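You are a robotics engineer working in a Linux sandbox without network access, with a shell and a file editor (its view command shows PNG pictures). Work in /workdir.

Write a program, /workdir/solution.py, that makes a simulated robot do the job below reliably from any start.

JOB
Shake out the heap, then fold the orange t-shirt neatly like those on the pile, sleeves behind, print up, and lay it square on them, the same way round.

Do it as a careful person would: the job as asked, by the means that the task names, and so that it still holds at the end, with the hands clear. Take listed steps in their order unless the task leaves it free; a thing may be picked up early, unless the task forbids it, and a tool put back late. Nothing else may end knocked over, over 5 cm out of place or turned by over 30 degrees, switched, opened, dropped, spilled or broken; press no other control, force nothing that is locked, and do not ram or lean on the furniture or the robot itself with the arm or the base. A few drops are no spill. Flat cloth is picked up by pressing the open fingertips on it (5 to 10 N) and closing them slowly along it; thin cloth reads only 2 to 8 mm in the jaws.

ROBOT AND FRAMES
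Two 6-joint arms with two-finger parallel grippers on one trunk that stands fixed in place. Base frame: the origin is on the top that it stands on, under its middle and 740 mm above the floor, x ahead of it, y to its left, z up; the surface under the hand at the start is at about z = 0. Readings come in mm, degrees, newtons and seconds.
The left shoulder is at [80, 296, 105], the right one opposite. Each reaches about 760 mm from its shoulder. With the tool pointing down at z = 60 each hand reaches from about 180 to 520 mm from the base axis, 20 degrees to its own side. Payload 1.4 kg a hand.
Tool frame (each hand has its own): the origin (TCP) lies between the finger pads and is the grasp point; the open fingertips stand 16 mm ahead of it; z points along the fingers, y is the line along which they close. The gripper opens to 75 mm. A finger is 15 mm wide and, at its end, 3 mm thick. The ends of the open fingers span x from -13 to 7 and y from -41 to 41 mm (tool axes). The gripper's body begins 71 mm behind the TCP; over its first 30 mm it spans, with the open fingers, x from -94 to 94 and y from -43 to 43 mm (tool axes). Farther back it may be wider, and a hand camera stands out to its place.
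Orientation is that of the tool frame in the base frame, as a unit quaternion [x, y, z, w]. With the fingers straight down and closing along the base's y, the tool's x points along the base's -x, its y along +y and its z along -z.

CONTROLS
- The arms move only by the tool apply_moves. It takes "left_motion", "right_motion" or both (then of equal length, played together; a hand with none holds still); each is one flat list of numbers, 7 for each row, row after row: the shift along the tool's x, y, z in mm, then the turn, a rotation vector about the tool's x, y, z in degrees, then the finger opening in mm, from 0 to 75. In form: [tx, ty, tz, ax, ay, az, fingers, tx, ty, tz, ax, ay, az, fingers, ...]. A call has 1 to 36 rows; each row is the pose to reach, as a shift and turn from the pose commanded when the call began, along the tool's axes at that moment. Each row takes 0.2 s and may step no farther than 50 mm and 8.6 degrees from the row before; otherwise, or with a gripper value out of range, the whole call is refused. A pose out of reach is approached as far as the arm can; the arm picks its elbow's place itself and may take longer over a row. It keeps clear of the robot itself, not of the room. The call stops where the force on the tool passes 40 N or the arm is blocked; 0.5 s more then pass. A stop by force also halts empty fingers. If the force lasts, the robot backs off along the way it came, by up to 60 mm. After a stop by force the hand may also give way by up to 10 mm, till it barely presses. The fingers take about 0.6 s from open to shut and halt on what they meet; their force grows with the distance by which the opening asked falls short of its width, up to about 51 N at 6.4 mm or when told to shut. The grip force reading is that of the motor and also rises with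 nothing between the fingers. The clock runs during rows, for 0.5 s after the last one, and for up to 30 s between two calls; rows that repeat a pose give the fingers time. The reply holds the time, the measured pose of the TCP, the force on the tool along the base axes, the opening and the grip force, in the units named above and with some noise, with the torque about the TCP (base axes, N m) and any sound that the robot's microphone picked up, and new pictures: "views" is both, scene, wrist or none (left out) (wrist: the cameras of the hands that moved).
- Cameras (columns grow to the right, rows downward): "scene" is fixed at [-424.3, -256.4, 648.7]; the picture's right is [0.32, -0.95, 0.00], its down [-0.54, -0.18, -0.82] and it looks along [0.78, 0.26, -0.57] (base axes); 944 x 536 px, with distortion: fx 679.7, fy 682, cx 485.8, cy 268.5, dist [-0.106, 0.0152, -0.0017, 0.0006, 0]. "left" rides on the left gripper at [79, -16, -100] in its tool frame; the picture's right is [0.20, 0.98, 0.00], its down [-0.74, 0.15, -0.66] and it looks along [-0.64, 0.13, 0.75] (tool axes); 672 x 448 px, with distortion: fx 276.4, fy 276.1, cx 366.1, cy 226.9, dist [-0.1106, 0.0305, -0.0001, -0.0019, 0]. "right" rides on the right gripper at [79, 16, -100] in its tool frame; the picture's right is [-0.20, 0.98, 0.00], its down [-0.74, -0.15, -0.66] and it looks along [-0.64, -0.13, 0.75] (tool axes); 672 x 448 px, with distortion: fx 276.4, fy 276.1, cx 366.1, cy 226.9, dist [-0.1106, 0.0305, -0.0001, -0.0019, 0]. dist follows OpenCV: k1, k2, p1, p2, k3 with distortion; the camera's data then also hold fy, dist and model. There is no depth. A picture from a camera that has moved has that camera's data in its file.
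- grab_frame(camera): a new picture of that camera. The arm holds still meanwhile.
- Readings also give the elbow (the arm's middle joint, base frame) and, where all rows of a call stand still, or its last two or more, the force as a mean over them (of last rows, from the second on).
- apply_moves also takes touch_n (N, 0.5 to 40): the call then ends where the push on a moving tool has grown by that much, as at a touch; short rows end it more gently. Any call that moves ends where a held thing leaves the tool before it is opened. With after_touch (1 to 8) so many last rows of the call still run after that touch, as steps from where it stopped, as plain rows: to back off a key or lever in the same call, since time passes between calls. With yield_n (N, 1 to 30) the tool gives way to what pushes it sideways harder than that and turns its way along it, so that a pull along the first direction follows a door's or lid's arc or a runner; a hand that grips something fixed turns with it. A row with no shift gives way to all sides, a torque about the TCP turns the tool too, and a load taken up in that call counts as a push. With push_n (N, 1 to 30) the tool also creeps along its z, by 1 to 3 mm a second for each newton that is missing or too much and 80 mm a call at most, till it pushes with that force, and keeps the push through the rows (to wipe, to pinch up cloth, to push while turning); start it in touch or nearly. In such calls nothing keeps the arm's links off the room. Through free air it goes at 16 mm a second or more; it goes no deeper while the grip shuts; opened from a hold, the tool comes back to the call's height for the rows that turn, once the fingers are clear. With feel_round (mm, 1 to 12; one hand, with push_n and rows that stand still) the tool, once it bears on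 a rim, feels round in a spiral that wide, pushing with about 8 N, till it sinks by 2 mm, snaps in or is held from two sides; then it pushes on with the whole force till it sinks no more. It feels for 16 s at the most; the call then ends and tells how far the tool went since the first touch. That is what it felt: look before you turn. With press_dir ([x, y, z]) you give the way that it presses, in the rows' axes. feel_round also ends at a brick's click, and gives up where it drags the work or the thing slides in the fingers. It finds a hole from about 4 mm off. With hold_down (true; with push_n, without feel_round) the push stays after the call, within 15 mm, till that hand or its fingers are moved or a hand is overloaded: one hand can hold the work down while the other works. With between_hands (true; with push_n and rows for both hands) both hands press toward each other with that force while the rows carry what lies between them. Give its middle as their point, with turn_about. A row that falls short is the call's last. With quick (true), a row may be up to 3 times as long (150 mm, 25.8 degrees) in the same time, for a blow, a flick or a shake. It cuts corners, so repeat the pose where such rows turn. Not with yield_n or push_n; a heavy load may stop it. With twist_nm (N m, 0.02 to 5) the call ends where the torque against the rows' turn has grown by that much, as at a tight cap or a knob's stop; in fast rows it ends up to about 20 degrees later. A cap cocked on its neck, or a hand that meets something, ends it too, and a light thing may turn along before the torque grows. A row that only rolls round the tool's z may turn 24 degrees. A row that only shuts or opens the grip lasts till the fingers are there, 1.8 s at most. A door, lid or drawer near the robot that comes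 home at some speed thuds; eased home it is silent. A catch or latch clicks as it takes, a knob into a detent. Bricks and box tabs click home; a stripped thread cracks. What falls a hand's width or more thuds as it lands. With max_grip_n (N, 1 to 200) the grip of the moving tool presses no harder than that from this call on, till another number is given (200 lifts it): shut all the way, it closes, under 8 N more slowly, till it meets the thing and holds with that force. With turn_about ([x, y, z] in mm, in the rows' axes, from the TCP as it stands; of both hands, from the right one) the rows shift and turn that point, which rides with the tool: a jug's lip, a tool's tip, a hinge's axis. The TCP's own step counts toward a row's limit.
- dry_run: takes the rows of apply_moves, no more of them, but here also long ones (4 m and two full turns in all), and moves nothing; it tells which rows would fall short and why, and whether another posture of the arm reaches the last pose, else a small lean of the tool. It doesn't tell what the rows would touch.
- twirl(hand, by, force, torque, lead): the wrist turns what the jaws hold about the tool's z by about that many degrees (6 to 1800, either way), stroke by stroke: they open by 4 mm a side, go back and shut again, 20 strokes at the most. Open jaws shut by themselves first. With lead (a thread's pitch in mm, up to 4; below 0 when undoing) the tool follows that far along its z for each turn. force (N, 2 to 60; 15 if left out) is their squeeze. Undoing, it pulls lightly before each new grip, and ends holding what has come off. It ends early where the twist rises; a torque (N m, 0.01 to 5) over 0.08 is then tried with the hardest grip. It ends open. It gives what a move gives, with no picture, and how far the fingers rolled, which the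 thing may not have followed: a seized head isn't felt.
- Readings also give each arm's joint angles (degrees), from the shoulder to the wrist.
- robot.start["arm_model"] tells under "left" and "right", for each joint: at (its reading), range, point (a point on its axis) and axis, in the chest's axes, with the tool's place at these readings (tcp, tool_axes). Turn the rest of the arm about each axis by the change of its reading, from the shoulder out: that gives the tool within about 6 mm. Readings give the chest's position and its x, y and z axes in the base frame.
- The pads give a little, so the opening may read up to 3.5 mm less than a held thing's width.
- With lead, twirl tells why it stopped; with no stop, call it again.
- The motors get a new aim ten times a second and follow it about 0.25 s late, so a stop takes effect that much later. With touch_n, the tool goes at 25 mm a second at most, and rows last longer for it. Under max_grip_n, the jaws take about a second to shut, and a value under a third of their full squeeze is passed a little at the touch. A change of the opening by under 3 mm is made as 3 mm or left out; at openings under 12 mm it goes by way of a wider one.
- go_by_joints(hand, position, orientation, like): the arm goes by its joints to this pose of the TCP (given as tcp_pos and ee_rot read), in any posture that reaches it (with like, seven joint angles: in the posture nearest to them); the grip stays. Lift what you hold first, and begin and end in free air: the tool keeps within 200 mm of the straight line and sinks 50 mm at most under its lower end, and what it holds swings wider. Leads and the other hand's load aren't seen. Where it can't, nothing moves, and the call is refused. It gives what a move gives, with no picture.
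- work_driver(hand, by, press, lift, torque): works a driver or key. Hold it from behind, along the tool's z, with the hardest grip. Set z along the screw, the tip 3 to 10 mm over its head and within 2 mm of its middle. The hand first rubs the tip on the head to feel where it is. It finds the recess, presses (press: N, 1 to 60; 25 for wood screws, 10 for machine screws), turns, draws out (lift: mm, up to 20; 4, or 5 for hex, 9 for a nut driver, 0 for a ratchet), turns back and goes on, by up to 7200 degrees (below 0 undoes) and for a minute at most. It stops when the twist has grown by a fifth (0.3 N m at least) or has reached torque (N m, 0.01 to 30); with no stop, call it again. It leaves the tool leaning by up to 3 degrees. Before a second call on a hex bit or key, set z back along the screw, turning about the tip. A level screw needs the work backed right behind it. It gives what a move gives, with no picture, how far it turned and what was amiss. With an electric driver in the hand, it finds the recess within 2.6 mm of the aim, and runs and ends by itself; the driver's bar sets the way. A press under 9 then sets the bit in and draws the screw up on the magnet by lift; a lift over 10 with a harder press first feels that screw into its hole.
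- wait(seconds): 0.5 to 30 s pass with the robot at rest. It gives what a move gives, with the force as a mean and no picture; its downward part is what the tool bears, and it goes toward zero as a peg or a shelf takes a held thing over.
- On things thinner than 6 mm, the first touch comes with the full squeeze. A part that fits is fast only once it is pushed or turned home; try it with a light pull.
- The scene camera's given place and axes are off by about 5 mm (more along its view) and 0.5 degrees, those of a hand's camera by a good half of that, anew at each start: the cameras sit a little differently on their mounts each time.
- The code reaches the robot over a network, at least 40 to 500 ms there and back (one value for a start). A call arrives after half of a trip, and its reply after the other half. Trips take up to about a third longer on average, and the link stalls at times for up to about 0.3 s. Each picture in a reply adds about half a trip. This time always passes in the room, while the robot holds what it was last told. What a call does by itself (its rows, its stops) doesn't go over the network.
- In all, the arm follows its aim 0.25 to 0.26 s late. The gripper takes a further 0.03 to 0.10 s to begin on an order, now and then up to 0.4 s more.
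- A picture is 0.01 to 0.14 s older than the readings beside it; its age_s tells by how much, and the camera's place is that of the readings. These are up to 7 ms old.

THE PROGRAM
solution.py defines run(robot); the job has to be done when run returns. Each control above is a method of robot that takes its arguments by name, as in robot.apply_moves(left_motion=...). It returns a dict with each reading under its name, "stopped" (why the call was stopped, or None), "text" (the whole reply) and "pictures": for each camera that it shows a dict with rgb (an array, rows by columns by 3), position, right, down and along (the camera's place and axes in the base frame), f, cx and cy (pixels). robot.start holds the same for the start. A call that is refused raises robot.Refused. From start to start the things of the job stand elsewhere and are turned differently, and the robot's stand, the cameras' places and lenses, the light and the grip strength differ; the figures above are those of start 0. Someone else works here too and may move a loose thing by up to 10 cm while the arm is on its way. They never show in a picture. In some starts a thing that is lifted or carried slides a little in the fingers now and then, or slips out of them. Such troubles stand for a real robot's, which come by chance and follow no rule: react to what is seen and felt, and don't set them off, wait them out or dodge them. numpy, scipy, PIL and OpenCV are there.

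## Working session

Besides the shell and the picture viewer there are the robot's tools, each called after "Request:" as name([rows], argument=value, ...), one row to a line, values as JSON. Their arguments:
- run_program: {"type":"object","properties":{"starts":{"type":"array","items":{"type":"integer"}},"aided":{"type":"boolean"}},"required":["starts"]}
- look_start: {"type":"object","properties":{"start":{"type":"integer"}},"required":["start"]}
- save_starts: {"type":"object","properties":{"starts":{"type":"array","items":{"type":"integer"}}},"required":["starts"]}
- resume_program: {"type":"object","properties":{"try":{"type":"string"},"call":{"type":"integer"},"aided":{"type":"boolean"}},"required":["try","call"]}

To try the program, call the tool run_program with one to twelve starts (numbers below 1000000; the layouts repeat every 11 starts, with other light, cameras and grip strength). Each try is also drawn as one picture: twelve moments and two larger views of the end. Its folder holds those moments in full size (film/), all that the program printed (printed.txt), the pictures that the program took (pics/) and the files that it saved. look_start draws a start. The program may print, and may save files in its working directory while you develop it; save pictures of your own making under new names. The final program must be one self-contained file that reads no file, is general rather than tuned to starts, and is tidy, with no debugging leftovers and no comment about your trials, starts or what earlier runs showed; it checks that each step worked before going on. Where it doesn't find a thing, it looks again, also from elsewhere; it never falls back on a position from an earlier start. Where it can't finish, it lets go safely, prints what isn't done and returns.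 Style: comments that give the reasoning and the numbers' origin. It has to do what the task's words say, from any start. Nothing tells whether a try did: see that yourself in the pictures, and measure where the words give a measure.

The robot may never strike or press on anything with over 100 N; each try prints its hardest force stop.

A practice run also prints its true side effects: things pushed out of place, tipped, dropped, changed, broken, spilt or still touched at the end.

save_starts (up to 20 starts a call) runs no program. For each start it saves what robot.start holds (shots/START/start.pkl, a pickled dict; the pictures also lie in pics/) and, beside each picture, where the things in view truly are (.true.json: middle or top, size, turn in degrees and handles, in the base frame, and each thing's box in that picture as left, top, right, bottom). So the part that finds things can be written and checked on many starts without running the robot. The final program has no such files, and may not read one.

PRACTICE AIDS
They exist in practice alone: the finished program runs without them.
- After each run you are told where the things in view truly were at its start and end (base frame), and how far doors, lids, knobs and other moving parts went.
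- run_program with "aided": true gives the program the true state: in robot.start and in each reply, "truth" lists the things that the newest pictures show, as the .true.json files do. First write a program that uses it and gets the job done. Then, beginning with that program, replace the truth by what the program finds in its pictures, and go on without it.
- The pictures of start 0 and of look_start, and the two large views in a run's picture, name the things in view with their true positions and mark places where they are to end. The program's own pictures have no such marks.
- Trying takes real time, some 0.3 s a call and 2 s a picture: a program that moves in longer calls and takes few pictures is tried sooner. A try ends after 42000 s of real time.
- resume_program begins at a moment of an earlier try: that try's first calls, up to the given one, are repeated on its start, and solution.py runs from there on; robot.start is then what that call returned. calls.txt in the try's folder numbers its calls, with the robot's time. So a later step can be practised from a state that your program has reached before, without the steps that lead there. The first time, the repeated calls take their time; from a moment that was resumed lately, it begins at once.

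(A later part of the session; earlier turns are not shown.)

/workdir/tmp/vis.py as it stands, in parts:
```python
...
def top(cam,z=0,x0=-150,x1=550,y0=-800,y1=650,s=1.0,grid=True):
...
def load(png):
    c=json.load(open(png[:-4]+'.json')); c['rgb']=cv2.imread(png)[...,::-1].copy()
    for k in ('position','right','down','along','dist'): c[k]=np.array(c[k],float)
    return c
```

Request:
run_program(starts=[0,2,3,4,5,6,7,8])

```text
start 0: the program ran to its end; ended at 107 s after 63 calls; force stops 0; side effects: none; picture: runs/005_start0/film.png
truly, at the start (base frame, mm): small orange t-shirt middle [188.0, -86.0, 22.0], its own corners (two of the hem, then the upper outer ends) [[276.0, -80.0, 2.0], [216.0, -10.0, 10.0], [134.0, 6.0, 15.0], [207.0, -190.0, 1.0]], the middle of its top edge [96.0, -26.0, 7.0], 23% lying open; folded blue t-shirt middle [179.0, -508.0, 30.0], turned -112.0 degrees; folded grey t-shirt middle [178.0, -517.0, 10.0], turned -115.0 degrees
truly, at the end (base frame, mm): small orange t-shirt middle [188.0, -86.0, 22.0], its own corners (two of the hem, then the upper outer ends) [[276.0, -80.0, 2.0], [216.0, -10.0, 10.0], [134.0, 6.0, 15.0], [207.0, -190.0, 1.0]], the middle of its top edge [96.0, -26.0, 7.0], 23% lying open; folded blue t-shirt middle [179.0, -508.0, 30.0], turned -112.0 degrees; folded grey t-shirt middle [178.0, -517.0, 10.0], turned -115.0 degrees
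 70.1, 22.4] err=[0.7 0.1 2.4] F=[-0.6, -0.1, 1.0] op=39.8 gf=0.0 q=[ 38  13 115  27  90   0]
[z16] t=95.4 wall=190 stop=None 
    l p=[351.0, 70.2, 22.0] err=[1.  0.2 6. ] F=[-0.2, 0.3, 4.4] op=39.8 gf=0.0 q=[ 38  13 115  27  90   0]
[z12] t=96.7 wall=192 stop=None 
    l p=[350.9, 70.0, 21.6] err=[0.9 0.  9.6] F=[0.1, 0.7, 6.0] op=39.8 gf=0.1 q=[ 38  13 115  27  90   0]
[z8] t=98.0 wall=194 stop=None 
    l p=[350.9, 69.9, 21.4] err=[ 0.9 -0.1 13.4] F=[-1.2, 1.5, 9.3] op=39.8 gf=0.0 q=[ 38  13 115  27  90   0]
[z4] t=99.2 wall=196 stop=None 
    l p=[350.5, 69.8, 21.1] err=[ 0.5 -0.2 17.1] F=[-1.8, 1.8, 10.6] op=39.8 gf=0.0 q=[ 38  12 116  26  90   0]
[gbj 1.2] t=101.7 wall=201 stop=None 
    l p=[299.1, 101.6, 110.1] err=[-0.9  1.6  0.1] F=[-1.8, 1.5, -1.9] op=39.8 gf=0.1 q=[40 18 87 75 90  0]
   TEXT: []
[gbj 0.9] t=102.6 wall=203 stop=None 
    l p=[299.1, 100.7, 110.9] err=[-0.9  0.7  0.9] F=[-1.0, 0.7, -0.1] op=39.8 gf=0.1 q=[40 18 87 75 90  0]
   TEXT: []
DRY 0 0 {'stopped': None, 'text': 'every row is in reach', 'every row is in reach': ''}
DRY 15 0 {'stopped': None, 'text': 'every row is in reach', 'every row is in reach': ''}
DRY 30 0 {'stopped': None, 'text': 'every row is in reach', 'every row is in reach': ''}
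STOP stopped in row 7 (left hand): the arm was blocked (arm near the other arm); the commanded pose is now the measured one
[close] t=107.0 wall=210 stop=stopped in row 7 (left hand): the arm was blocked (arm near the other arm); the commanded pose is now the measured one 
    l p=[250.7, 131.2, 108.8] err=[0. 0. 0.] F=[0.1, -1.3, -0.7] op=39.8 gf=0.1 q=[ 41   6 102  72  90   2] 
    r p=[250.4, -131.4, 109.6] err=[0. 0. 0.] F=[1.0, -0.6, 1.3] op=40.0 gf=0.0 q=[ 41   6 102  72  90   2]
   TEXT: ['stops so far: 1\nstopped in row 7 (left hand): the arm was blocked (arm near the other arm); the commanded pose is now the measured one']
['stopped', 'text', 'time', 'left_tcp_pos', 'left_ee_rot', 'left_ft_force', 'left_moment', 'left_opening', 'left_grip_force', 'left_joint angles', 'left_elbow', 'left hand out of reach, approached as far as the arm can', 'right_tcp_pos', 'right_ee_rot', 'right_ft_force', 'right_moment', 'right_opening', 'right_grip_force', 'right_joint angles', 'right_elbow', 'right hand out of reach, approached as far as the arm can', "left joints allow a turn about the tool's z of", "right joints allow a turn about the tool's z of", 'chest position', 'chest axes', 'stops so far', 'stopped in row 7 (left hand)', 'pictures']

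start 2: the program ran to its end; ended at 103 s after 63 calls; force stops 0; side effects: none; picture: runs/005_start2/film.png
truly, at the start (base frame, mm): small orange t-shirt middle [171.0, -87.0, 22.0], its own corners (two of the hem, then the upper outer ends) [[167.0, 1.0, 2.0], [95.0, -57.0, 10.0], [78.0, -138.0, 15.0], [275.0, -70.0, 1.0]], the middle of its top edge [109.0, -178.0, 7.0], 24% lying open; folded blue t-shirt middle [134.0, -521.0, 30.0], turned -76.0 degrees; folded grey t-shirt middle [141.0, -522.0, 10.0], turned -79.0 degrees
truly, at the end (base frame, mm): small orange t-shirt middle [171.0, -87.0, 22.0], its own corners (two of the hem, then the upper outer ends) [[167.0, 1.0, 2.0], [95.0, -57.0, 10.0], [78.0, -138.0, 15.0], [275.0, -70.0, 1.0]], the middle of its top edge [109.0, -178.0, 7.0], 24% lying open; folded blue t-shirt middle [134.0, -521.0, 30.0], turned -76.0 degrees; folded grey t-shirt middle [141.0, -522.0, 10.0], turned -79.0 degrees
=[350.4, 70.6, 23.0] err=[0.4 0.6 3. ] F=[-0.1, -0.9, 0.4] op=40.1 gf=0.0 q=[ 38  13 115  27  90   0]
[z16] t=92.0 wall=188 stop=None 
    l p=[350.5, 70.3, 19.4] err=[0.5 0.3 3.4] F=[-0.5, 0.7, 3.0] op=40.1 gf=0.1 q=[ 39  13 116  26  90   0]
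[z12] t=93.2 wall=189 stop=None 
    l p=[350.7, 70.5, 19.3] err=[0.7 0.5 7.3] F=[-0.6, 1.4, 4.1] op=39.8 gf=0.0 q=[ 38  13 116  26  90   0]
[z8] t=94.4 wall=191 stop=None 
    l p=[350.6, 70.4, 19.1] err=[ 0.6  0.4 11.1] F=[-0.9, 1.3, 6.4] op=39.8 gf=0.1 q=[ 38  13 116  26  90   0]
[z4] t=95.6 wall=193 stop=None 
    l p=[350.4, 70.2, 18.9] err=[ 0.4  0.2 14.9] F=[-1.5, 2.4, 10.4] op=39.8 gf=0.1 q=[ 39  13 116  26  90   0]
[gbj 1.1] t=98.0 wall=199 stop=None 
    l p=[300.2, 101.4, 110.7] err=[0.2 1.4 0.7] F=[-1.2, 1.6, -1.4] op=40.1 gf=0.0 q=[40 18 86 75 90  0]
   TEXT: []
[gbj 0.8] t=98.8 wall=200 stop=None 
    l p=[300.4, 100.9, 110.7] err=[0.4 0.9 0.7] F=[-0.4, 2.1, -0.3] op=40.1 gf=0.0 q=[40 18 86 75 90  0]
   TEXT: []
DRY 0 0 {'stopped': None, 'text': 'every row is in reach', 'every row is in reach': ''}
DRY 15 0 {'stopped': None, 'text': 'every row is in reach', 'every row is in reach': ''}
DRY 30 0 {'stopped': None, 'text': 'every row is in reach', 'every row is in reach': ''}
STOP stopped in row 7 (left hand): the arm was blocked (arm near the other arm); the commanded pose is now the measured one
[close] t=103.0 wall=206 stop=stopped in row 7 (left hand): the arm was blocked (arm near the other arm); the commanded pose is now the measured one 
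    l p=[251.4, 131.0, 110.2] err=[0. 0. 0.] F=[0.8, -0.7, 0.0] op=40.1 gf=0.0 q=[ 41   6 102  72  90   2] 
    r p=[251.3, -130.8, 109.4] err=[0. 0. 0.] F=[1.2, 0.6, -0.1] op=40.5 gf=0.0 q=[ 41   6 102  72  90   2]
   TEXT: ['stops so far: 1\nstopped in row 7 (left hand): the arm was blocked (arm near the other arm); the commanded pose is now the measured one']
['stopped', 'text', 'time', 'left_tcp_pos', 'left_ee_rot', 'left_ft_force', 'left_moment', 'left_opening', 'left_grip_force', 'left_joint angles', 'left_elbow', 'left hand out of reach, approached as far as the arm can', 'right_tcp_pos', 'right_ee_rot', 'right_ft_force', 'right_moment', 'right_opening', 'right_grip_force', 'right_joint angles', 'right_elbow', 'right hand out of reach, approached as far as the arm can', "left joints allow a turn about the tool's z of", "right joints allow a turn about the tool's z of", 'chest position', 'chest axes', 'stops so far', 'stopped in row 7 (left hand)', 'pictures']

start 3: the program ran to its end; ended at 99 s after 63 calls; force stops 0; side effects: none; picture: runs/005_start3/film.png
truly, at the start (base frame, mm): small orange t-shirt middle [189.0, -86.0, 22.0], its own corners (two of the hem, then the upper outer ends) [[277.0, -90.0, 2.0], [225.0, -14.0, 10.0], [145.0, 11.0, 15.0], [197.0, -192.0, 1.0]], the middle of its top edge [103.0, -18.0, 7.0], 24% lying open; folded blue t-shirt middle [114.0, -507.0, 30.0], turned -99.0 degrees; folded grey t-shirt middle [117.0, -515.0, 10.0], turned -102.0 degrees
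truly, at the end (base frame, mm): small orange t-shirt middle [189.0, -86.0, 22.0], its own corners (two of the hem, then the upper outer ends) [[277.0, -90.0, 2.0], [225.0, -14.0, 10.0], [145.0, 11.0, 15.0], [197.0, -192.0, 1.0]], the middle of its top edge [103.0, -18.0, 7.0], 24% lying open
=[350.6, 71.9, 23.9] err=[0.6 1.9 3.9] F=[0.4, 0.0, 0.0] op=40.2 gf=0.0 q=[ 38  12 115  27  90   0]
[z16] t=88.9 wall=179 stop=None 
    l p=[350.9, 71.4, 19.4] err=[0.9 1.4 3.4] F=[-0.2, -0.3, 0.6] op=40.2 gf=0.0 q=[ 38  13 116  26  90   0]
[z12] t=90.1 wall=181 stop=None 
    l p=[351.1, 71.0, 17.4] err=[1.1 1.  5.4] F=[-1.8, 1.1, 3.8] op=40.2 gf=0.0 q=[ 38  13 116  26  90   0]
[z8] t=91.3 wall=183 stop=None 
    l p=[351.0, 70.8, 17.2] err=[1.  0.8 9.2] F=[-0.5, 0.5, 5.7] op=40.2 gf=0.0 q=[ 38  13 116  26  90   0]
[z4] t=92.4 wall=184 stop=None 
    l p=[350.9, 70.8, 17.0] err=[ 0.9  0.8 13. ] F=[-2.7, 2.4, 8.0] op=39.8 gf=0.1 q=[ 38  13 116  25  90   0]
[gbj 1.0] t=94.6 wall=189 stop=None 
    l p=[299.6, 101.7, 110.8] err=[-0.4  1.7  0.8] F=[-1.2, 1.6, -1.1] op=40.2 gf=0.1 q=[40 18 86 75 90  0]
   TEXT: []
[gbj 0.8] t=95.4 wall=190 stop=None 
    l p=[299.8, 101.6, 110.9] err=[-0.2  1.6  0.9] F=[-0.1, -0.2, 0.3] op=40.2 gf=0.0 q=[40 18 86 75 90  0]
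   TEXT: []
DRY 0 0 {'stopped': None, 'text': 'every row is in reach', 'every row is in reach': ''}
DRY 15 0 {'stopped': None, 'text': 'every row is in reach', 'every row is in reach': ''}
DRY 30 0 {'stopped': None, 'text': 'every row is in reach', 'every row is in reach': ''}
STOP stopped in row 7 (left hand): the arm was blocked (arm near the other arm); the commanded pose is now the measured one
[close] t=99.3 wall=196 stop=stopped in row 7 (left hand): the arm was blocked (arm near the other arm); the commanded pose is now the measured one 
    l p=[250.3, 126.2, 109.3] err=[0. 0. 0.] F=[0.2, -0.1, 0.4] op=40.2 gf=0.1 q=[ 42   6 101  72  90   2] 
    r p=[251.7, -127.3, 109.1] err=[0. 0. 0.] F=[0.1, -0.7, 0.7] op=40.2 gf=0.0 q=[ 42   7 101  72  90   2]
   TEXT: ['stops so far: 1\nstopped in row 7 (left hand): the arm was blocked (arm near the other arm); the commanded pose is now the measured one']
['stopped', 'text', 'time', 'left_tcp_pos', 'left_ee_rot', 'left_ft_force', 'left_moment', 'left_opening', 'left_grip_force', 'left_joint angles', 'left_elbow', 'left hand out of reach, approached as far as the arm can', 'right_tcp_pos', 'right_ee_rot', 'right_ft_force', 'right_moment', 'right_opening', 'right_grip_force', 'right_joint angles', 'right_elbow', 'right hand out of reach, approached as far as the arm can', "left joints allow a turn about the tool's z of", "right joints allow a turn about the tool's z of", 'chest position', 'chest axes', 'stops so far', 'stopped in row 7 (left hand)', 'pictures']

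start 4: the program ran to its end; ended at 114 s after 63 calls; force stops 0; side effects: none; picture: runs/005_start4/film.png
truly, at the start (base frame, mm): small orange t-shirt middle [168.0, -92.0, 22.0], its own corners (two of the hem, then the upper outer ends) [[125.0, -14.0, 2.0], [87.0, -98.0, 10.0], [107.0, -179.0, 15.0], [254.0, -30.0, 1.0]], the middle of its top edge [153.0, -201.0, 7.0], 24% lying open; folded blue t-shirt middle [214.0, -496.0, 30.0], turned -69.0 degrees; folded grey t-shirt middle [221.0, -496.0, 10.0], turned -72.0 degrees
truly, at the end (base frame, mm): small orange t-shirt middle [168.0, -92.0, 22.0], its own corners (two of the hem, then the upper outer ends) [[125.0, -14.0, 2.0], [87.0, -98.0, 10.0], [107.0, -179.0, 15.0], [254.0, -30.0, 1.0]], the middle of its top edge [153.0, -201.0, 7.0], 24% lying open; folded blue t-shirt middle [214.0, -496.0, 30.0], turned -69.0 degrees; folded grey t-shirt middle [221.0, -496.0, 10.0], turned -72.0 degrees
, 23.6] err=[ 1.3 -0.2  3.6] F=[0.1, -0.8, -0.5] op=40.2 gf=0.1 q=[ 38  13 115  27  90   0]
[z16] t=100.7 wall=198 stop=None 
    l p=[351.2, 70.3, 19.2] err=[1.2 0.3 3.2] F=[-1.2, -0.1, 0.2] op=40.2 gf=0.0 q=[ 38  13 116  26  90   0]
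[z12] t=102.0 wall=200 stop=None 
    l p=[351.0, 70.1, 16.6] err=[1.  0.1 4.6] F=[-0.2, 0.3, 3.9] op=40.2 gf=0.0 q=[ 38  13 116  25  90   0]
[z8] t=103.4 wall=202 stop=None 
    l p=[351.2, 70.3, 16.4] err=[1.2 0.3 8.4] F=[-1.2, -0.5, 5.5] op=40.2 gf=0.0 q=[ 38  13 116  25  90   0]
[z4] t=104.7 wall=204 stop=None 
    l p=[351.1, 70.3, 16.2] err=[ 1.1  0.3 12.2] F=[-2.0, 1.1, 9.1] op=40.2 gf=0.1 q=[ 38  13 116  25  90   0]
[gbj 1.3] t=107.4 wall=209 stop=None 
    l p=[299.3, 102.2, 109.9] err=[-0.7  2.2 -0.1] F=[-2.1, 0.7, -1.4] op=40.2 gf=0.0 q=[40 18 87 75 90  0]
   TEXT: []
[gbj 0.9] t=108.3 wall=210 stop=None 
    l p=[299.4, 102.1, 109.9] err=[-0.6  2.1 -0.1] F=[-0.8, 0.0, -0.4] op=40.2 gf=0.1 q=[40 18 87 75 90  0]
   TEXT: []
DRY 0 0 {'stopped': None, 'text': 'every row is in reach', 'every row is in reach': ''}
DRY 15 0 {'stopped': None, 'text': 'every row is in reach', 'every row is in reach': ''}
DRY 30 0 {'stopped': None, 'text': 'every row is in reach', 'every row is in reach': ''}
STOP stopped in row 7 (left hand): the arm was blocked (arm near the other arm); the commanded pose is now the measured one
[close] t=113.2 wall=218 stop=stopped in row 7 (left hand): the arm was blocked (arm near the other arm); the commanded pose is now the measured one 
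    l p=[249.9, 126.8, 110.8] err=[0. 0. 0.] F=[1.0, -1.0, -0.6] op=40.2 gf=0.0 q=[ 42   6 101  73  90   2] 
    r p=[251.1, -127.7, 108.1] err=[0. 0. 0.] F=[0.5, 0.5, 1.2] op=40.2 gf=0.1 q=[ 42   6 102  72  90   2]
   TEXT: ['stops so far: 1\nstopped in row 7 (left hand): the arm was blocked (arm near the other arm); the commanded pose is now the measured one']
['stopped', 'text', 'time', 'left_tcp_pos', 'left_ee_rot', 'left_ft_force', 'left_moment', 'left_opening', 'left_grip_force', 'left_joint angles', 'left_elbow', 'left hand out of reach, approached as far as the arm can', 'right_tcp_pos', 'right_ee_rot', 'right_ft_force', 'right_moment', 'right_opening', 'right_grip_force', 'right_joint angles', 'right_elbow', 'right hand out of reach, approached as far as the arm can', "left joints allow a turn about the tool's z of", "right joints allow a turn about the tool's z of", 'chest position', 'chest axes', 'stops so far', 'stopped in row 7 (left hand)', 'pictures']

start 5: the program ran to its end; ended at 116 s after 63 calls; force stops 0; side effects: none; picture: runs/005_start5/film.png
truly, at the start (base frame, mm): small orange t-shirt middle [169.0, -89.0, 22.0], its own corners (two of the hem, then the upper outer ends) [[147.0, -4.0, 2.0], [89.0, -75.0, 10.0], [89.0, -159.0, 15.0], [268.0, -50.0, 1.0]], the middle of its top edge [128.0, -191.0, 7.0], 24% lying open; folded blue t-shirt middle [220.0, -482.0, 30.0], turned -88.0 degrees; folded grey t-shirt middle [227.0, -488.0, 10.0], turned -90.0 degrees
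truly, at the end (base frame, mm): small orange t-shirt middle [169.0, -89.0, 22.0], its own corners (two of the hem, then the upper outer ends) [[147.0, -4.0, 2.0], [89.0, -75.0, 10.0], [89.0, -159.0, 15.0], [268.0, -50.0, 1.0]], the middle of its top edge [128.0, -191.0, 7.0], 24% lying open; folded blue t-shirt middle [220.0, -482.0, 30.0], turned -88.0 degrees; folded grey t-shirt middle [227.0, -488.0, 10.0], turned -90.0 degrees
8, 70.3, 22.4] err=[0.8 0.3 2.4] F=[0.1, -0.1, -0.6] op=39.8 gf=0.0 q=[ 38  13 116  27  90   0]
[z16] t=102.9 wall=203 stop=None 
    l p=[351.4, 69.6, 19.6] err=[ 1.4 -0.4  3.6] F=[0.2, -0.1, 0.4] op=39.8 gf=0.0 q=[ 38  13 116  26  90   0]
[z12] t=104.3 wall=204 stop=None 
    l p=[350.3, 70.7, 14.6] err=[0.3 0.7 2.6] F=[0.2, 0.2, 0.4] op=39.8 gf=0.1 q=[ 38  13 117  25  90   0]
[z8] t=105.7 wall=206 stop=None 
    l p=[350.4, 70.4, 14.2] err=[0.4 0.4 6.2] F=[-0.2, 0.7, 5.4] op=39.8 gf=0.0 q=[ 38  13 117  25  90   0]
[z4] t=107.1 wall=208 stop=None 
    l p=[350.6, 70.5, 14.1] err=[ 0.6  0.5 10.1] F=[-1.0, 1.5, 7.8] op=39.5 gf=0.1 q=[ 38  13 117  25  90   0]
[gbj 1.3] t=109.8 wall=214 stop=None 
    l p=[299.9, 101.8, 110.6] err=[-0.1  1.8  0.6] F=[-2.1, 1.4, -1.4] op=39.8 gf=0.0 q=[40 18 86 75 90  0]
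   TEXT: []
[gbj 1.0] t=110.8 wall=215 stop=None 
    l p=[300.0, 101.8, 110.6] err=[0.  1.8 0.6] F=[-1.2, 0.1, -0.9] op=39.8 gf=0.0 q=[40 18 86 75 90  0]
   TEXT: []
DRY 0 0 {'stopped': None, 'text': 'every row is in reach', 'every row is in reach': ''}
DRY 15 0 {'stopped': None, 'text': 'every row is in reach', 'every row is in reach': ''}
DRY 30 0 {'stopped': None, 'text': 'every row is in reach', 'every row is in reach': ''}
STOP stopped in row 7 (left hand): the arm was blocked (arm near the other arm); the commanded pose is now the measured one
[close] t=115.8 wall=223 stop=stopped in row 7 (left hand): the arm was blocked (arm near the other arm); the commanded pose is now the measured one 
    l p=[250.5, 130.4, 109.7] err=[0. 0. 0.] F=[0.2, -1.5, 0.4] op=39.8 gf=0.0 q=[ 41   6 102  72  90   2] 
    r p=[250.1, -129.7, 109.0] err=[0. 0. 0.] F=[0.1, 0.8, 0.4] op=40.0 gf=0.1 q=[ 42   6 102  72  90   2]
   TEXT: ['stops so far: 1\nstopped in row 7 (left hand): the arm was blocked (arm near the other arm); the commanded pose is now the measured one']
['stopped', 'text', 'time', 'left_tcp_pos', 'left_ee_rot', 'left_ft_force', 'left_moment', 'left_opening', 'left_grip_force', 'left_joint angles', 'left_elbow', 'left hand out of reach, approached as far as the arm can', 'right_tcp_pos', 'right_ee_rot', 'right_ft_force', 'right_moment', 'right_opening', 'right_grip_force', 'right_joint angles', 'right_elbow', 'right hand out of reach, approached as far as the arm can', "left joints allow a turn about the tool's z of", "right joints allow a turn about the tool's z of", 'chest position', 'chest axes', 'stops so far', 'stopped in row 7 (left hand)', 'pictures']

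start 6: the program ran to its end; ended at 121 s after 63 calls; force stops 0; side effects: none; picture: runs/005_start6/film.png
truly, at the start (base frame, mm): small orange t-shirt middle [172.0, -86.0, 22.0], its own corners (two of the hem, then the upper outer ends) [[186.0, 2.0, 2.0], [104.0, -41.0, 10.0], [71.0, -118.0, 15.0], [278.0, -89.0, 1.0]], the middle of its top edge [95.0, -163.0, 7.0], 24% lying open; folded blue t-shirt middle [151.0, -509.0, 30.0], turned -91.0 degrees; folded grey t-shirt middle [157.0, -516.0, 10.0], turned -93.0 degrees
truly, at the end (base frame, mm): small orange t-shirt middle [172.0, -86.0, 22.0], its own corners (two of the hem, then the upper outer ends) [[186.0, 2.0, 2.0], [104.0, -41.0, 10.0], [71.0, -118.0, 15.0], [278.0, -89.0, 1.0]], the middle of its top edge [95.0, -163.0, 7.0], 24% lying open; folded blue t-shirt middle [151.0, -509.0, 30.0], turned -91.0 degrees
0.6, 22.7] err=[-0.6  0.6  2.7] F=[0.2, 0.5, 0.2] op=40.2 gf=0.1 q=[ 38  12 116  27  90   0]
[z16] t=106.7 wall=211 stop=None 
    l p=[350.2, 70.3, 19.1] err=[0.2 0.3 3.1] F=[0.6, -0.2, 0.4] op=40.2 gf=0.1 q=[ 38  13 116  26  90   0]
[z12] t=108.2 wall=213 stop=None 
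    l p=[350.9, 70.0, 15.4] err=[0.9 0.  3.4] F=[-0.4, 0.9, 2.7] op=40.2 gf=0.0 q=[ 38  13 116  25  90   0]
[z8] t=109.6 wall=215 stop=None 
    l p=[350.7, 69.7, 15.2] err=[ 0.7 -0.3  7.2] F=[-1.5, 0.7, 4.9] op=39.9 gf=0.0 q=[ 38  13 116  25  90   0]
[z4] t=111.1 wall=216 stop=None 
    l p=[350.6, 69.6, 15.0] err=[ 0.6 -0.4 11. ] F=[-1.3, 0.7, 9.0] op=39.9 gf=0.0 q=[ 38  13 116  25  90   0]
[gbj 1.5] t=114.0 wall=222 stop=None 
    l p=[300.3, 102.1, 110.4] err=[0.3 2.1 0.4] F=[-0.6, -0.1, -1.2] op=40.2 gf=0.0 q=[40 18 86 75 90  0]
   TEXT: []
[gbj 1.0] t=115.0 wall=224 stop=None 
    l p=[299.9, 101.5, 110.2] err=[-0.1  1.5  0.2] F=[-0.4, 0.9, -0.8] op=40.2 gf=0.0 q=[40 18 86 75 90  0]
   TEXT: []
DRY 0 0 {'stopped': None, 'text': 'every row is in reach', 'every row is in reach': ''}
DRY 15 0 {'stopped': None, 'text': 'every row is in reach', 'every row is in reach': ''}
DRY 30 0 {'stopped': None, 'text': 'every row is in reach', 'every row is in reach': ''}
STOP stopped in row 7 (left hand): the arm was blocked (arm near the other arm); the commanded pose is now the measured one
[close] t=120.4 wall=233 stop=stopped in row 7 (left hand): the arm was blocked (arm near the other arm); the commanded pose is now the measured one 
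    l p=[252.2, 124.6, 110.0] err=[0. 0. 0.] F=[0.3, -1.1, 0.2] op=40.2 gf=0.1 q=[ 42   7 101  72  90   2] 
    r p=[250.5, -125.6, 110.4] err=[0. 0. 0.] F=[0.9, -0.5, 1.1] op=39.9 gf=0.2 q=[ 42   6 101  72  90   2]
   TEXT: ['stops so far: 1\nstopped in row 7 (left hand): the arm was blocked (arm near the other arm); the commanded pose is now the measured one']
['stopped', 'text', 'time', 'left_tcp_pos', 'left_ee_rot', 'left_ft_force', 'left_moment', 'left_opening', 'left_grip_force', 'left_joint angles', 'left_elbow', 'left hand out of reach, approached as far as the arm can', 'right_tcp_pos', 'right_ee_rot', 'right_ft_force', 'right_moment', 'right_opening', 'right_grip_force', 'right_joint angles', 'right_elbow', 'right hand out of reach, approached as far as the arm can', "left joints allow a turn about the tool's z of", "right joints allow a turn about the tool's z of", 'chest position', 'chest axes', 'stops so far', 'stopped in row 7 (left hand)', 'pictures']

start 7: the program ran to its end; ended at 124 s after 63 calls; force stops 0; side effects: none; picture: runs/005_start7/film.png
truly, at the start (base frame, mm): small orange t-shirt middle [169.0, -89.0, 22.0], its own corners (two of the hem, then the upper outer ends) [[148.0, -3.0, 2.0], [89.0, -74.0, 10.0], [88.0, -158.0, 15.0], [268.0, -51.0, 1.0]], the middle of its top edge [127.0, -190.0, 7.0], 24% lying open; folded blue t-shirt middle [131.0, -514.0, 30.0], turned -84.0 degrees; folded grey t-shirt middle [138.0, -518.0, 10.0], turned -87.0 degrees
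truly, at the end (base frame, mm): small orange t-shirt middle [169.0, -89.0, 22.0], its own corners (two of the hem, then the upper outer ends) [[148.0, -3.0, 2.0], [89.0, -74.0, 10.0], [88.0, -158.0, 15.0], [268.0, -51.0, 1.0]], the middle of its top edge [127.0, -190.0, 7.0], 24% lying open; folded blue t-shirt middle [131.0, -514.0, 30.0], turned -84.0 degrees; folded grey t-shirt middle [138.0, -518.0, 10.0], turned -87.0 degrees
, 22.2] err=[0.9 0.  2.2] F=[0.7, 0.1, -0.1] op=40.0 gf=0.0 q=[ 38  13 115  26  90   0]
[z16] t=109.4 wall=209 stop=None 
    l p=[351.2, 69.8, 20.3] err=[ 1.2 -0.2  4.3] F=[-1.7, 1.1, 3.0] op=39.9 gf=0.0 q=[ 38  13 116  26  90   0]
[z12] t=110.9 wall=211 stop=None 
    l p=[351.5, 70.1, 20.1] err=[1.5 0.1 8.1] F=[-0.9, 0.9, 5.5] op=40.0 gf=0.0 q=[ 38  13 116  26  90   0]
[z8] t=112.4 wall=214 stop=None 
    l p=[351.4, 69.9, 19.8] err=[ 1.4 -0.1 11.8] F=[-0.8, 1.2, 9.6] op=39.9 gf=0.0 q=[ 38  13 116  26  90   0]
[z4] t=113.9 wall=216 stop=None 
    l p=[351.6, 70.0, 19.8] err=[ 1.6  0.  15.8] F=[-1.1, 2.1, 10.7] op=39.9 gf=0.0 q=[ 38  13 116  26  90   0]
[gbj 1.5] t=116.8 wall=221 stop=None 
    l p=[299.1, 101.2, 110.3] err=[-0.9  1.2  0.3] F=[-1.0, 0.9, -0.7] op=40.0 gf=0.0 q=[40 18 86 75 90  0]
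   TEXT: []
[gbj 1.1] t=117.9 wall=223 stop=None 
    l p=[299.3, 101.2, 110.4] err=[-0.7  1.2  0.4] F=[-0.5, 0.0, -0.8] op=40.0 gf=0.0 q=[40 18 86 75 90  0]
   TEXT: []
DRY 0 0 {'stopped': None, 'text': 'every row is in reach', 'every row is in reach': ''}
DRY 15 0 {'stopped': None, 'text': 'every row is in reach', 'every row is in reach': ''}
DRY 30 0 {'stopped': None, 'text': 'every row is in reach', 'every row is in reach': ''}
STOP stopped in row 7 (left hand): the arm was blocked (arm near the other arm); the commanded pose is now the measured one
[close] t=123.4 wall=231 stop=stopped in row 7 (left hand): the arm was blocked (arm near the other arm); the commanded pose is now the measured one 
    l p=[250.8, 131.7, 109.9] err=[0. 0. 0.] F=[0.3, -0.1, 0.8] op=40.0 gf=0.1 q=[ 41   6 102  72  90   1] 
    r p=[249.4, -131.8, 108.9] err=[0. 0. 0.] F=[0.7, 0.0, 0.1] op=40.0 gf=0.0 q=[ 41   6 102  72  90   2]
   TEXT: ['stops so far: 1\nstopped in row 7 (left hand): the arm was blocked (arm near the other arm); the commanded pose is now the measured one']
['stopped', 'text', 'time', 'left_tcp_pos', 'left_ee_rot', 'left_ft_force', 'left_moment', 'left_opening', 'left_grip_force', 'left_joint angles', 'left_elbow', 'left hand out of reach, approached as far as the arm can', 'right_tcp_pos', 'right_ee_rot', 'right_ft_force', 'right_moment', 'right_opening', 'right_grip_force', 'right_joint angles', 'right_elbow', 'right hand out of reach, approached as far as the arm can', "left joints allow a turn about the tool's z of", "right joints allow a turn about the tool's z of", 'chest position', 'chest axes', 'stops so far', 'stopped in row 7 (left hand)', 'pictures']

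start 8: the program ran to its end; ended at 106 s after 63 calls; force stops 0; side effects: none; picture: runs/005_start8/film.png
truly, at the start (base frame, mm): small orange t-shirt middle [168.0, -93.0, 22.0], its own corners (two of the hem, then the upper outer ends) [[121.0, -17.0, 2.0], [88.0, -103.0, 10.0], [112.0, -183.0, 15.0], [251.0, -26.0, 1.0]], the middle of its top edge [159.0, -202.0, 7.0], 24% lying open; folded blue t-shirt middle [184.0, -505.0, 30.0], turned -87.0 degrees; folded grey t-shirt middle [191.0, -511.0, 10.0], turned -89.0 degrees
truly, at the end (base frame, mm): small orange t-shirt middle [168.0, -93.0, 22.0], its own corners (two of the hem, then the upper outer ends) [[121.0, -17.0, 2.0], [88.0, -103.0, 10.0], [112.0, -183.0, 15.0], [251.0, -26.0, 1.0]], the middle of its top edge [159.0, -202.0, 7.0], 24% lying open; folded blue t-shirt middle [184.0, -505.0, 30.0], turned -87.0 degrees; folded grey t-shirt middle [191.0, -511.0, 10.0], turned -89.0 degrees
22.2] err=[-0.4  0.6  2.2] F=[0.2, 0.0, 0.0] op=39.9 gf=0.1 q=[ 38  12 116  26  90   0]
[z16] t=94.1 wall=187 stop=None 
    l p=[349.9, 70.0, 18.5] err=[-0.1  0.   2.5] F=[0.9, -0.5, 0.2] op=39.9 gf=0.0 q=[ 38  13 116  26  90   0]
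[z12] t=95.4 wall=189 stop=None 
    l p=[350.2, 69.7, 17.4] err=[ 0.2 -0.3  5.4] F=[-0.9, 0.7, 5.2] op=39.6 gf=0.1 q=[ 38  13 116  25  90   0]
[z8] t=96.7 wall=191 stop=None 
    l p=[350.5, 69.9, 17.2] err=[ 0.5 -0.1  9.2] F=[-0.8, 1.6, 6.7] op=39.6 gf=0.1 q=[ 38  13 116  25  90   0]
[z4] t=97.9 wall=193 stop=None 
    l p=[350.5, 69.9, 17.0] err=[ 0.5 -0.1 13. ] F=[-1.6, 2.3, 8.9] op=39.6 gf=0.2 q=[ 38  13 116  25  90   0]
[gbj 1.2] t=100.4 wall=198 stop=None 
    l p=[299.5, 101.8, 110.3] err=[-0.5  1.8  0.3] F=[-1.2, 1.8, -0.6] op=39.9 gf=0.0 q=[40 18 87 75 90  0]
   TEXT: []
[gbj 0.8] t=101.2 wall=199 stop=None 
    l p=[299.5, 101.7, 110.3] err=[-0.5  1.7  0.3] F=[-0.7, 0.9, -0.7] op=39.9 gf=0.0 q=[40 18 87 75 90  0]
   TEXT: []
DRY 0 0 {'stopped': None, 'text': 'every row is in reach', 'every row is in reach': ''}
DRY 15 0 {'stopped': None, 'text': 'every row is in reach', 'every row is in reach': ''}
DRY 30 0 {'stopped': None, 'text': 'every row is in reach', 'every row is in reach': ''}
STOP stopped in row 7 (left hand): the arm was blocked (arm near the other arm); the commanded pose is now the measured one
[close] t=105.6 wall=206 stop=stopped in row 7 (left hand): the arm was blocked (arm near the other arm); the commanded pose is now the measured one 
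    l p=[252.1, 128.3, 109.6] err=[0. 0. 0.] F=[-0.1, -1.3, 1.2] op=39.9 gf=0.0 q=[ 41   6 102  72  90   2] 
    r p=[251.4, -129.6, 109.7] err=[0. 0. 0.] F=[0.2, 0.8, -0.4] op=39.6 gf=0.1 q=[ 41   6 102  72  90   2]
   TEXT: ['stops so far: 1\nstopped in row 7 (left hand): the arm was blocked (arm near the other arm); the commanded pose is now the measured one']
['stopped', 'text', 'time', 'left_tcp_pos', 'left_ee_rot', 'left_ft_force', 'left_moment', 'left_opening', 'left_grip_force', 'left_joint angles', 'left_elbow', 'left hand out of reach, approached as far as the arm can', 'right_tcp_pos', 'right_ee_rot', 'right_ft_force', 'right_moment', 'right_opening', 'right_grip_force', 'right_joint angles', 'right_elbow', 'right hand out of reach, approached as far as the arm can', "left joints allow a turn about the tool's z of", "right joints allow a turn about the tool's z of", 'chest position', 'chest axes', 'stops so far', 'stopped in row 7 (left hand)', 'pictures']
```

```bash
cd /workdir/runs; cat 005_start0/printed.txt | cut -c1-700
```

```text
[park] t=2.4 wall=6 stop=None 
    r p=[239.3, -316.0, 248.6] err=[ 0.2 -0.3  0.5] F=[0.2, -0.3, -0.6] op=75.0 gf=0.1 q=[ -5 -25  95  85  90   0]
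   TEXT: []
[v480] t=6.2 wall=16 stop=None 
    l p=[254.8, -1.4, 347.4] err=[ 1.   0.  -1.7] F=[0.1, 0.8, -0.2] op=75.0 gf=0.0 q=[ 36   2  68  85  54 115]
   TEXT: []
[v400] t=8.4 wall=21 stop=None 
    l p=[258.6, -3.8, 274.0] err=[-1.1 -0.9 -0.3] F=[0.2, -0.8, -0.3] op=75.0 gf=0.0 q=[ 35   1  86  74  53 107]
   TEXT: []
[v2] t=10.5 wall=25 stop=None 
    l p=[257.9, -53.0, 287.6] err=[-0.5  0.5  1.1] F=[-0.7, 1.0, -0.7] op=75.0 gf=0.1 q=[ 42  12  70  80  54 115]
   TEXT: []
[v3] t=13.0 wall=31 stop=None 
    l p=[270.4, 84.8, 293.9] err=[ 0.4 -0.5  1.2] F=[-0.3, -0.3, 0.8] op=75.0 gf=0.2 q=[ 20 -10  90  85  54 115]
   TEXT: []
[v480b] t=15.2 wall=35 stop=None 
    l p=[253.2, 0.1, 349.5] err=[-0.6  1.5  0.4] F=[-0.1, 0.7, -1.1] op=75.0 gf=0.2 q=[ 36   1  69  85  54 115]
   TEXT: []
[mid] t=20.3 wall=46 stop=None 
    l p=[247.8, 76.3, 162.2] err=[-0.1  0.2  1.9] F=[1.0, -0.2, -0.1] op=75.0 gf=0.0 q=[50 10 85 80 90  0]
   TEXT: []
[v400x] t=25.8 wall=57 stop=None 
    l p=[264.2, -0.7, 265.1] err=[-0.2 -0.1 -3.3] F=[-0.1, -0.1, -0.5] op=75.0 gf=0.0 q=[  78    8   80   85  130 -114]
   TEXT: []
[mid2] t=31.3 wall=68 stop=None 
    l p=[247.8, 76.6, 162.2] err=[-0.1  0.5  1.9] F=[-0.1, 0.2, 0.2] op=75.0 gf=0.1 q=[50 10 85 80 90  0]
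   TEXT: []
[hover] t=32.5 wall=71 stop=None 
    l p=[200.0, 100.1, 110.6] err=[0.  0.1 0.6] F=[0.6, -1.1, 0.6] op=75.0 gf=0.0 q=[ 55   3 104  72  90   0]
   TEXT: []
[hover] t=35.0 wall=76 stop=None 
    l p=[200.2, 1.9, 110.4] err=[0.2 1.9 0.4] F=[-0.9, 0.7, -0.8] op=75.0 gf=0.1 q=[ 71  18  87  75  90 -54]
   TEXT: []
[hover] t=39.4 wall=84 stop=None 
    l p=[299.6, 49.5, 108.8] err=[-0.4 -0.5 -1.2] F=[2.1, -1.7, 1.9] op=75.0 gf=0.1 q=[40 22 82 76 90 54]
   TEXT: []
[hover] t=41.6 wall=89 stop=None 
    l p=[330.2, 99.9, 100.0] err=[ 0.2 -0.1  0. ] F=[0.6, -1.0, -0.4] op=75.0 gf=0.1 q=[ 37   1 110  44  90   0]
   TEXT: []
[hover] t=43.2 wall=92 stop=None 
    l p=[181.7, 149.1, 101.9] err=[ 1.7 -0.9  1.9] F=[1.3, -0.2, 0.6] op=75.0 gf=0.1 q=[ 51 -32 134  53  90   0]
   TEXT: []
[park] t=46.2 wall=98 stop=None 
    l p=[238.5, 315.7, 247.3] err=[-0.6  0.  -0.8] F=[0.0, -0.5, -0.4] op=75.0 gf=0.0 q=[ -5 -25  95  85  90   0]
   TEXT: []
[v480] t=50.5 wall=106 stop=None 
    r p=[253.2, -0.6, 347.0] err=[-0.5 -2.1 -2.2] F=[-0.6, -1.3, -1.2] op=75.0 gf=0.0 q=[ 36   2  68  85  54 115]
   TEXT: []
[v400] t=52.6 wall=110 stop=None 
    r p=[259.2, 4.7, 273.5] err=[-0.4  1.6 -0.9] F=[0.9, 0.9, -0.9] op=75.0 gf=0.0 q=[ 36   1  86  74  54 108]
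   TEXT: []
[v2] t=54.6 wall=114 stop=None 
    r p=[257.6, 53.2, 287.0] err=[-0.8 -0.4  0.5] F=[-1.0, 0.2, -0.4] op=75.0 gf=0.0 q=[ 42  12  71  80  54 115]
   TEXT: []
[v3] t=57.1 wall=119 stop=None 
    r p=[271.1, -83.5, 292.3] err=[ 1.1  1.6 -0.4] F=[-0.1, 0.6, 0.4] op=75.0 gf=0.0 q=[ 20 -10  90  85  54 116]
   TEXT: []
[v480b] t=59.4 wall=125 stop=None 
    r p=[254.7, 0.1, 349.1] err=[ 1.  -1.4 -0.1] F=[-0.2, -0.7, -0.8] op=75.0 gf=0.1 q=[ 36   2  68  85  54 115]
   TEXT: []
[mid] t=64.5 wall=134 stop=None 
    r p=[248.2, -76.4, 161.7] err=[ 0.3 -0.2  1.5] F=[0.1, -0.2, 0.4] op=75.0 gf=0.1 q=[50 10 85 80 90  0]
   TEXT: []
[v400x] t=70.0 wall=144 stop=None 
    r p=[264.0, 0.7, 266.3] err=[-0.4 -0.  -2. ] F=[0.9, -0.4, -1.2] op=75.0 gf=0.0 q=[  78    7   80   85  130 -114]
   TEXT: []
[mid2] t=75.5 wall=154 stop=None 
    r p=[247.8, -76.1, 160.7] err=[-0.1  0.1  0.5] F=[0.1, -0.4, -0.3] op=75.0 gf=0.1 q=[50 10 85 80 90  0]
   TEXT: []
[hover] t=76.7 wall=157 stop=None 
    r p=[201.6, -100.3, 109.5] err=[ 1.6 -0.3 -0.5] F=[2.4, 2.1, 0.7] op=75.0 gf=0.0 q=[ 55   4 104  72  90   0]
   TEXT: []
[hover] t=78.8 wall=161 stop=None 
    r p=[200.7, -0.8, 110.7] err=[ 0.7 -0.8  0.7] F=[1.3, 2.1, 0.4] op=75.0 gf=0.1 q=[59 18 87 75 90 54]
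   TEXT: []
[hover] t=82.2 wall=167 stop=None 
    r p=[299.1, -48.9, 109.6] err=[-0.9  1.1 -0.4] F=[0.4, 2.0, 0.4] op=75.0 gf=0.1 q=[ 52  22  82  76  90 -54]
   TEXT: []
[hover] t=85.0 wall=172 stop=None 
    r p=[329.9, -98.3, 99.5] err=[-0.1  1.7 -0.5] F=[0.5, -0.2, 0.2] op=75.0 gf=0.1 q=[ 37   1 110  44  90   0]
   TEXT: []
[hover] t=86.5 wall=176 stop=None 
    r p=[181.8, -148.7, 100.8] err=[1.8 1.3 0.8] F=[0.6, 0.4, 0.8] op=75.0 gf=0.1 q=[ 51 -32 134  53  90   0]
   TEXT: []
[pre] t=91.6 wall=184 stop=None 
    l p=[351.2, 70.2, 37.7] err=[1.2 0.2 2.7] F=[0.2, 0.0, 1.0] op=39.8 gf=0.0 q=[ 38  12 113  30  90   0]
[z25] t=92.9 wall=186 stop=None 
    l p=[350.6, 70.1, 27.2] err=[0.6 0.1 2.2] F=[0.9, -0.4, 0.2] op=39.8 gf=0.0 q=[ 38  12 115  28  90   0]
[z20] t=94.2 wall=187 stop=None 
    l p=[350.7, 70.1, 22.4] err=[0.7 0.1 2.4] F=[-0.6, -0.1, 1.0] op=39.8 gf=0.0 q=[ 38  13 115  27  90   0]
[z16] t=95.4 wall=190 stop=None 
    l p=[351.0, 70.2, 22.0] err=[1.  0.2 6. ] F=[-0.2, 0.3, 4.4] op=39.8 gf=0.0 q=[ 38  13 115  27  90   0]
[z12] t=96.7 wall=192 stop=None 
    l p=[350.9, 70.0, 21.6] err=[0.9 0.  9.6] F=[0.1, 0.7, 6.0] op=39.8 gf=0.1 q=[ 38  13 115  27  90   0]
[z8] t=98.0 wall=194 stop=None 
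    l p=[350.9, 69.9, 21.4] err=[ 0.9 -0.1 13.4] F=[-1.2, 1.5, 9.3] op=39.8 gf=0.0 q=[ 38  13 115  27  90   0]
[z4] t=99.2 wall=196 stop=None 
    l p=[350.5, 69.8, 21.1] err=[ 0.5 -0.2 17.1] F=[-1.8, 1.8, 10.6] op=39.8 gf=0.0 q=[ 38  12 116  26  90   0]
[gbj 1.2] t=101.7 wall=201 stop=None 
    l p=[299.1, 101.6, 110.1] err=[-0.9  1.6  0.1] F=[-1.8, 1.5, -1.9] op=39.8 gf=0.1 q=[40 18 87 75 90  0]
   TEXT: []
[gbj 0.9] t=102.6 wall=203 stop=None 
    l p=[299.1, 100.7, 110.9] err=[-0.9  0.7  0.9] F=[-1.0, 0.7, -0.1] op=39.8 gf=0.1 q=[40 18 87 75 90  0]
   TEXT: []
DRY 0 0 {'stopped': None, 'text': 'every row is in reach', 'every row is in reach': ''}
DRY 15 0 {'stopped': None, 'text': 'every row is in reach', 'every row is in reach': ''}
DRY 30 0 {'stopped': None, 'text': 'every row is in reach', 'every row is in reach': ''}
STOP stopped in row 7 (left hand): the arm was blocked (arm near the other arm); the commanded pose is now the measured one
[close] t=107.0 wall=210 stop=stopped in row 7 (left hand): the arm was blocked (arm near the other arm); the commanded pose is now the measured one 
    l p=[250.7, 131.2, 108.8] err=[0. 0. 0.] F=[0.1, -1.3, -0.7] op=39.8 gf=0.1 q=[ 41   6 102  72  90   2] 
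    r p=[250.4, -131.4, 109.6] err=[0. 0. 0.] F=[1.0, -0.6, 1.3] op=40.0 gf=0.0 q=[ 41   6 102  72  90   2]
   TEXT: ['stops so far: 1\nstopped in row 7 (left hand): the arm was blocked (arm near the other arm); the commanded pose is now the measured one']
['stopped', 'text', 'time', 'left_tcp_pos', 'left_ee_rot', 'left_ft_force', 'left_moment', 'left_opening', 'left_grip_force', 'left_joint angles', 'left_elbow', 'left hand out of reach, approached as far as the arm can', 'right_tcp_pos', 'right_ee_rot', 'right_ft_force', 'right_moment', 'right_opening', 'right_grip_force', 'right_joint angles', 'right_elbow', 'right hand out of reach, approached as far as the arm can', "left joints allow a turn about the tool's z of", "right joints allow a turn about the tool's z of", 'chest position', 'chest axes', 'stops so far', 'stopped in row 7 (left hand)', 'pictures']
```

```bash
cd /workdir/tmp; cat > ba.py <<'EOF'
import sys,pickle,numpy as np,cv2
from vis import *
from scipy.spatial.transform import Rotation as Rot
run=sys.argv[1]
rec=pickle.load(open(f'../runs/{run}/rec.pkl','rb'))
ims=[]
for r in rec:
    r['cam']['rgb']=cv2.imdecode(r['cam']['rgb'],1)
    if r['tag'] in('v480','v400x','mid','v3') or len(ims)%6 in (4,5) and r['tag']=='h':
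        t=top(r['cam'],x0=-100,x1=500,y0=-500,y1=500,s=.65); ims.append(t)
ims=ims[:12]
cv2.imwrite('a.png',np.vstack([np.hstack(ims[i:i+3]) for i in range(0,12,3)]))
EOF
python3 ba.py 005_start4
```

```text
(no output)
```

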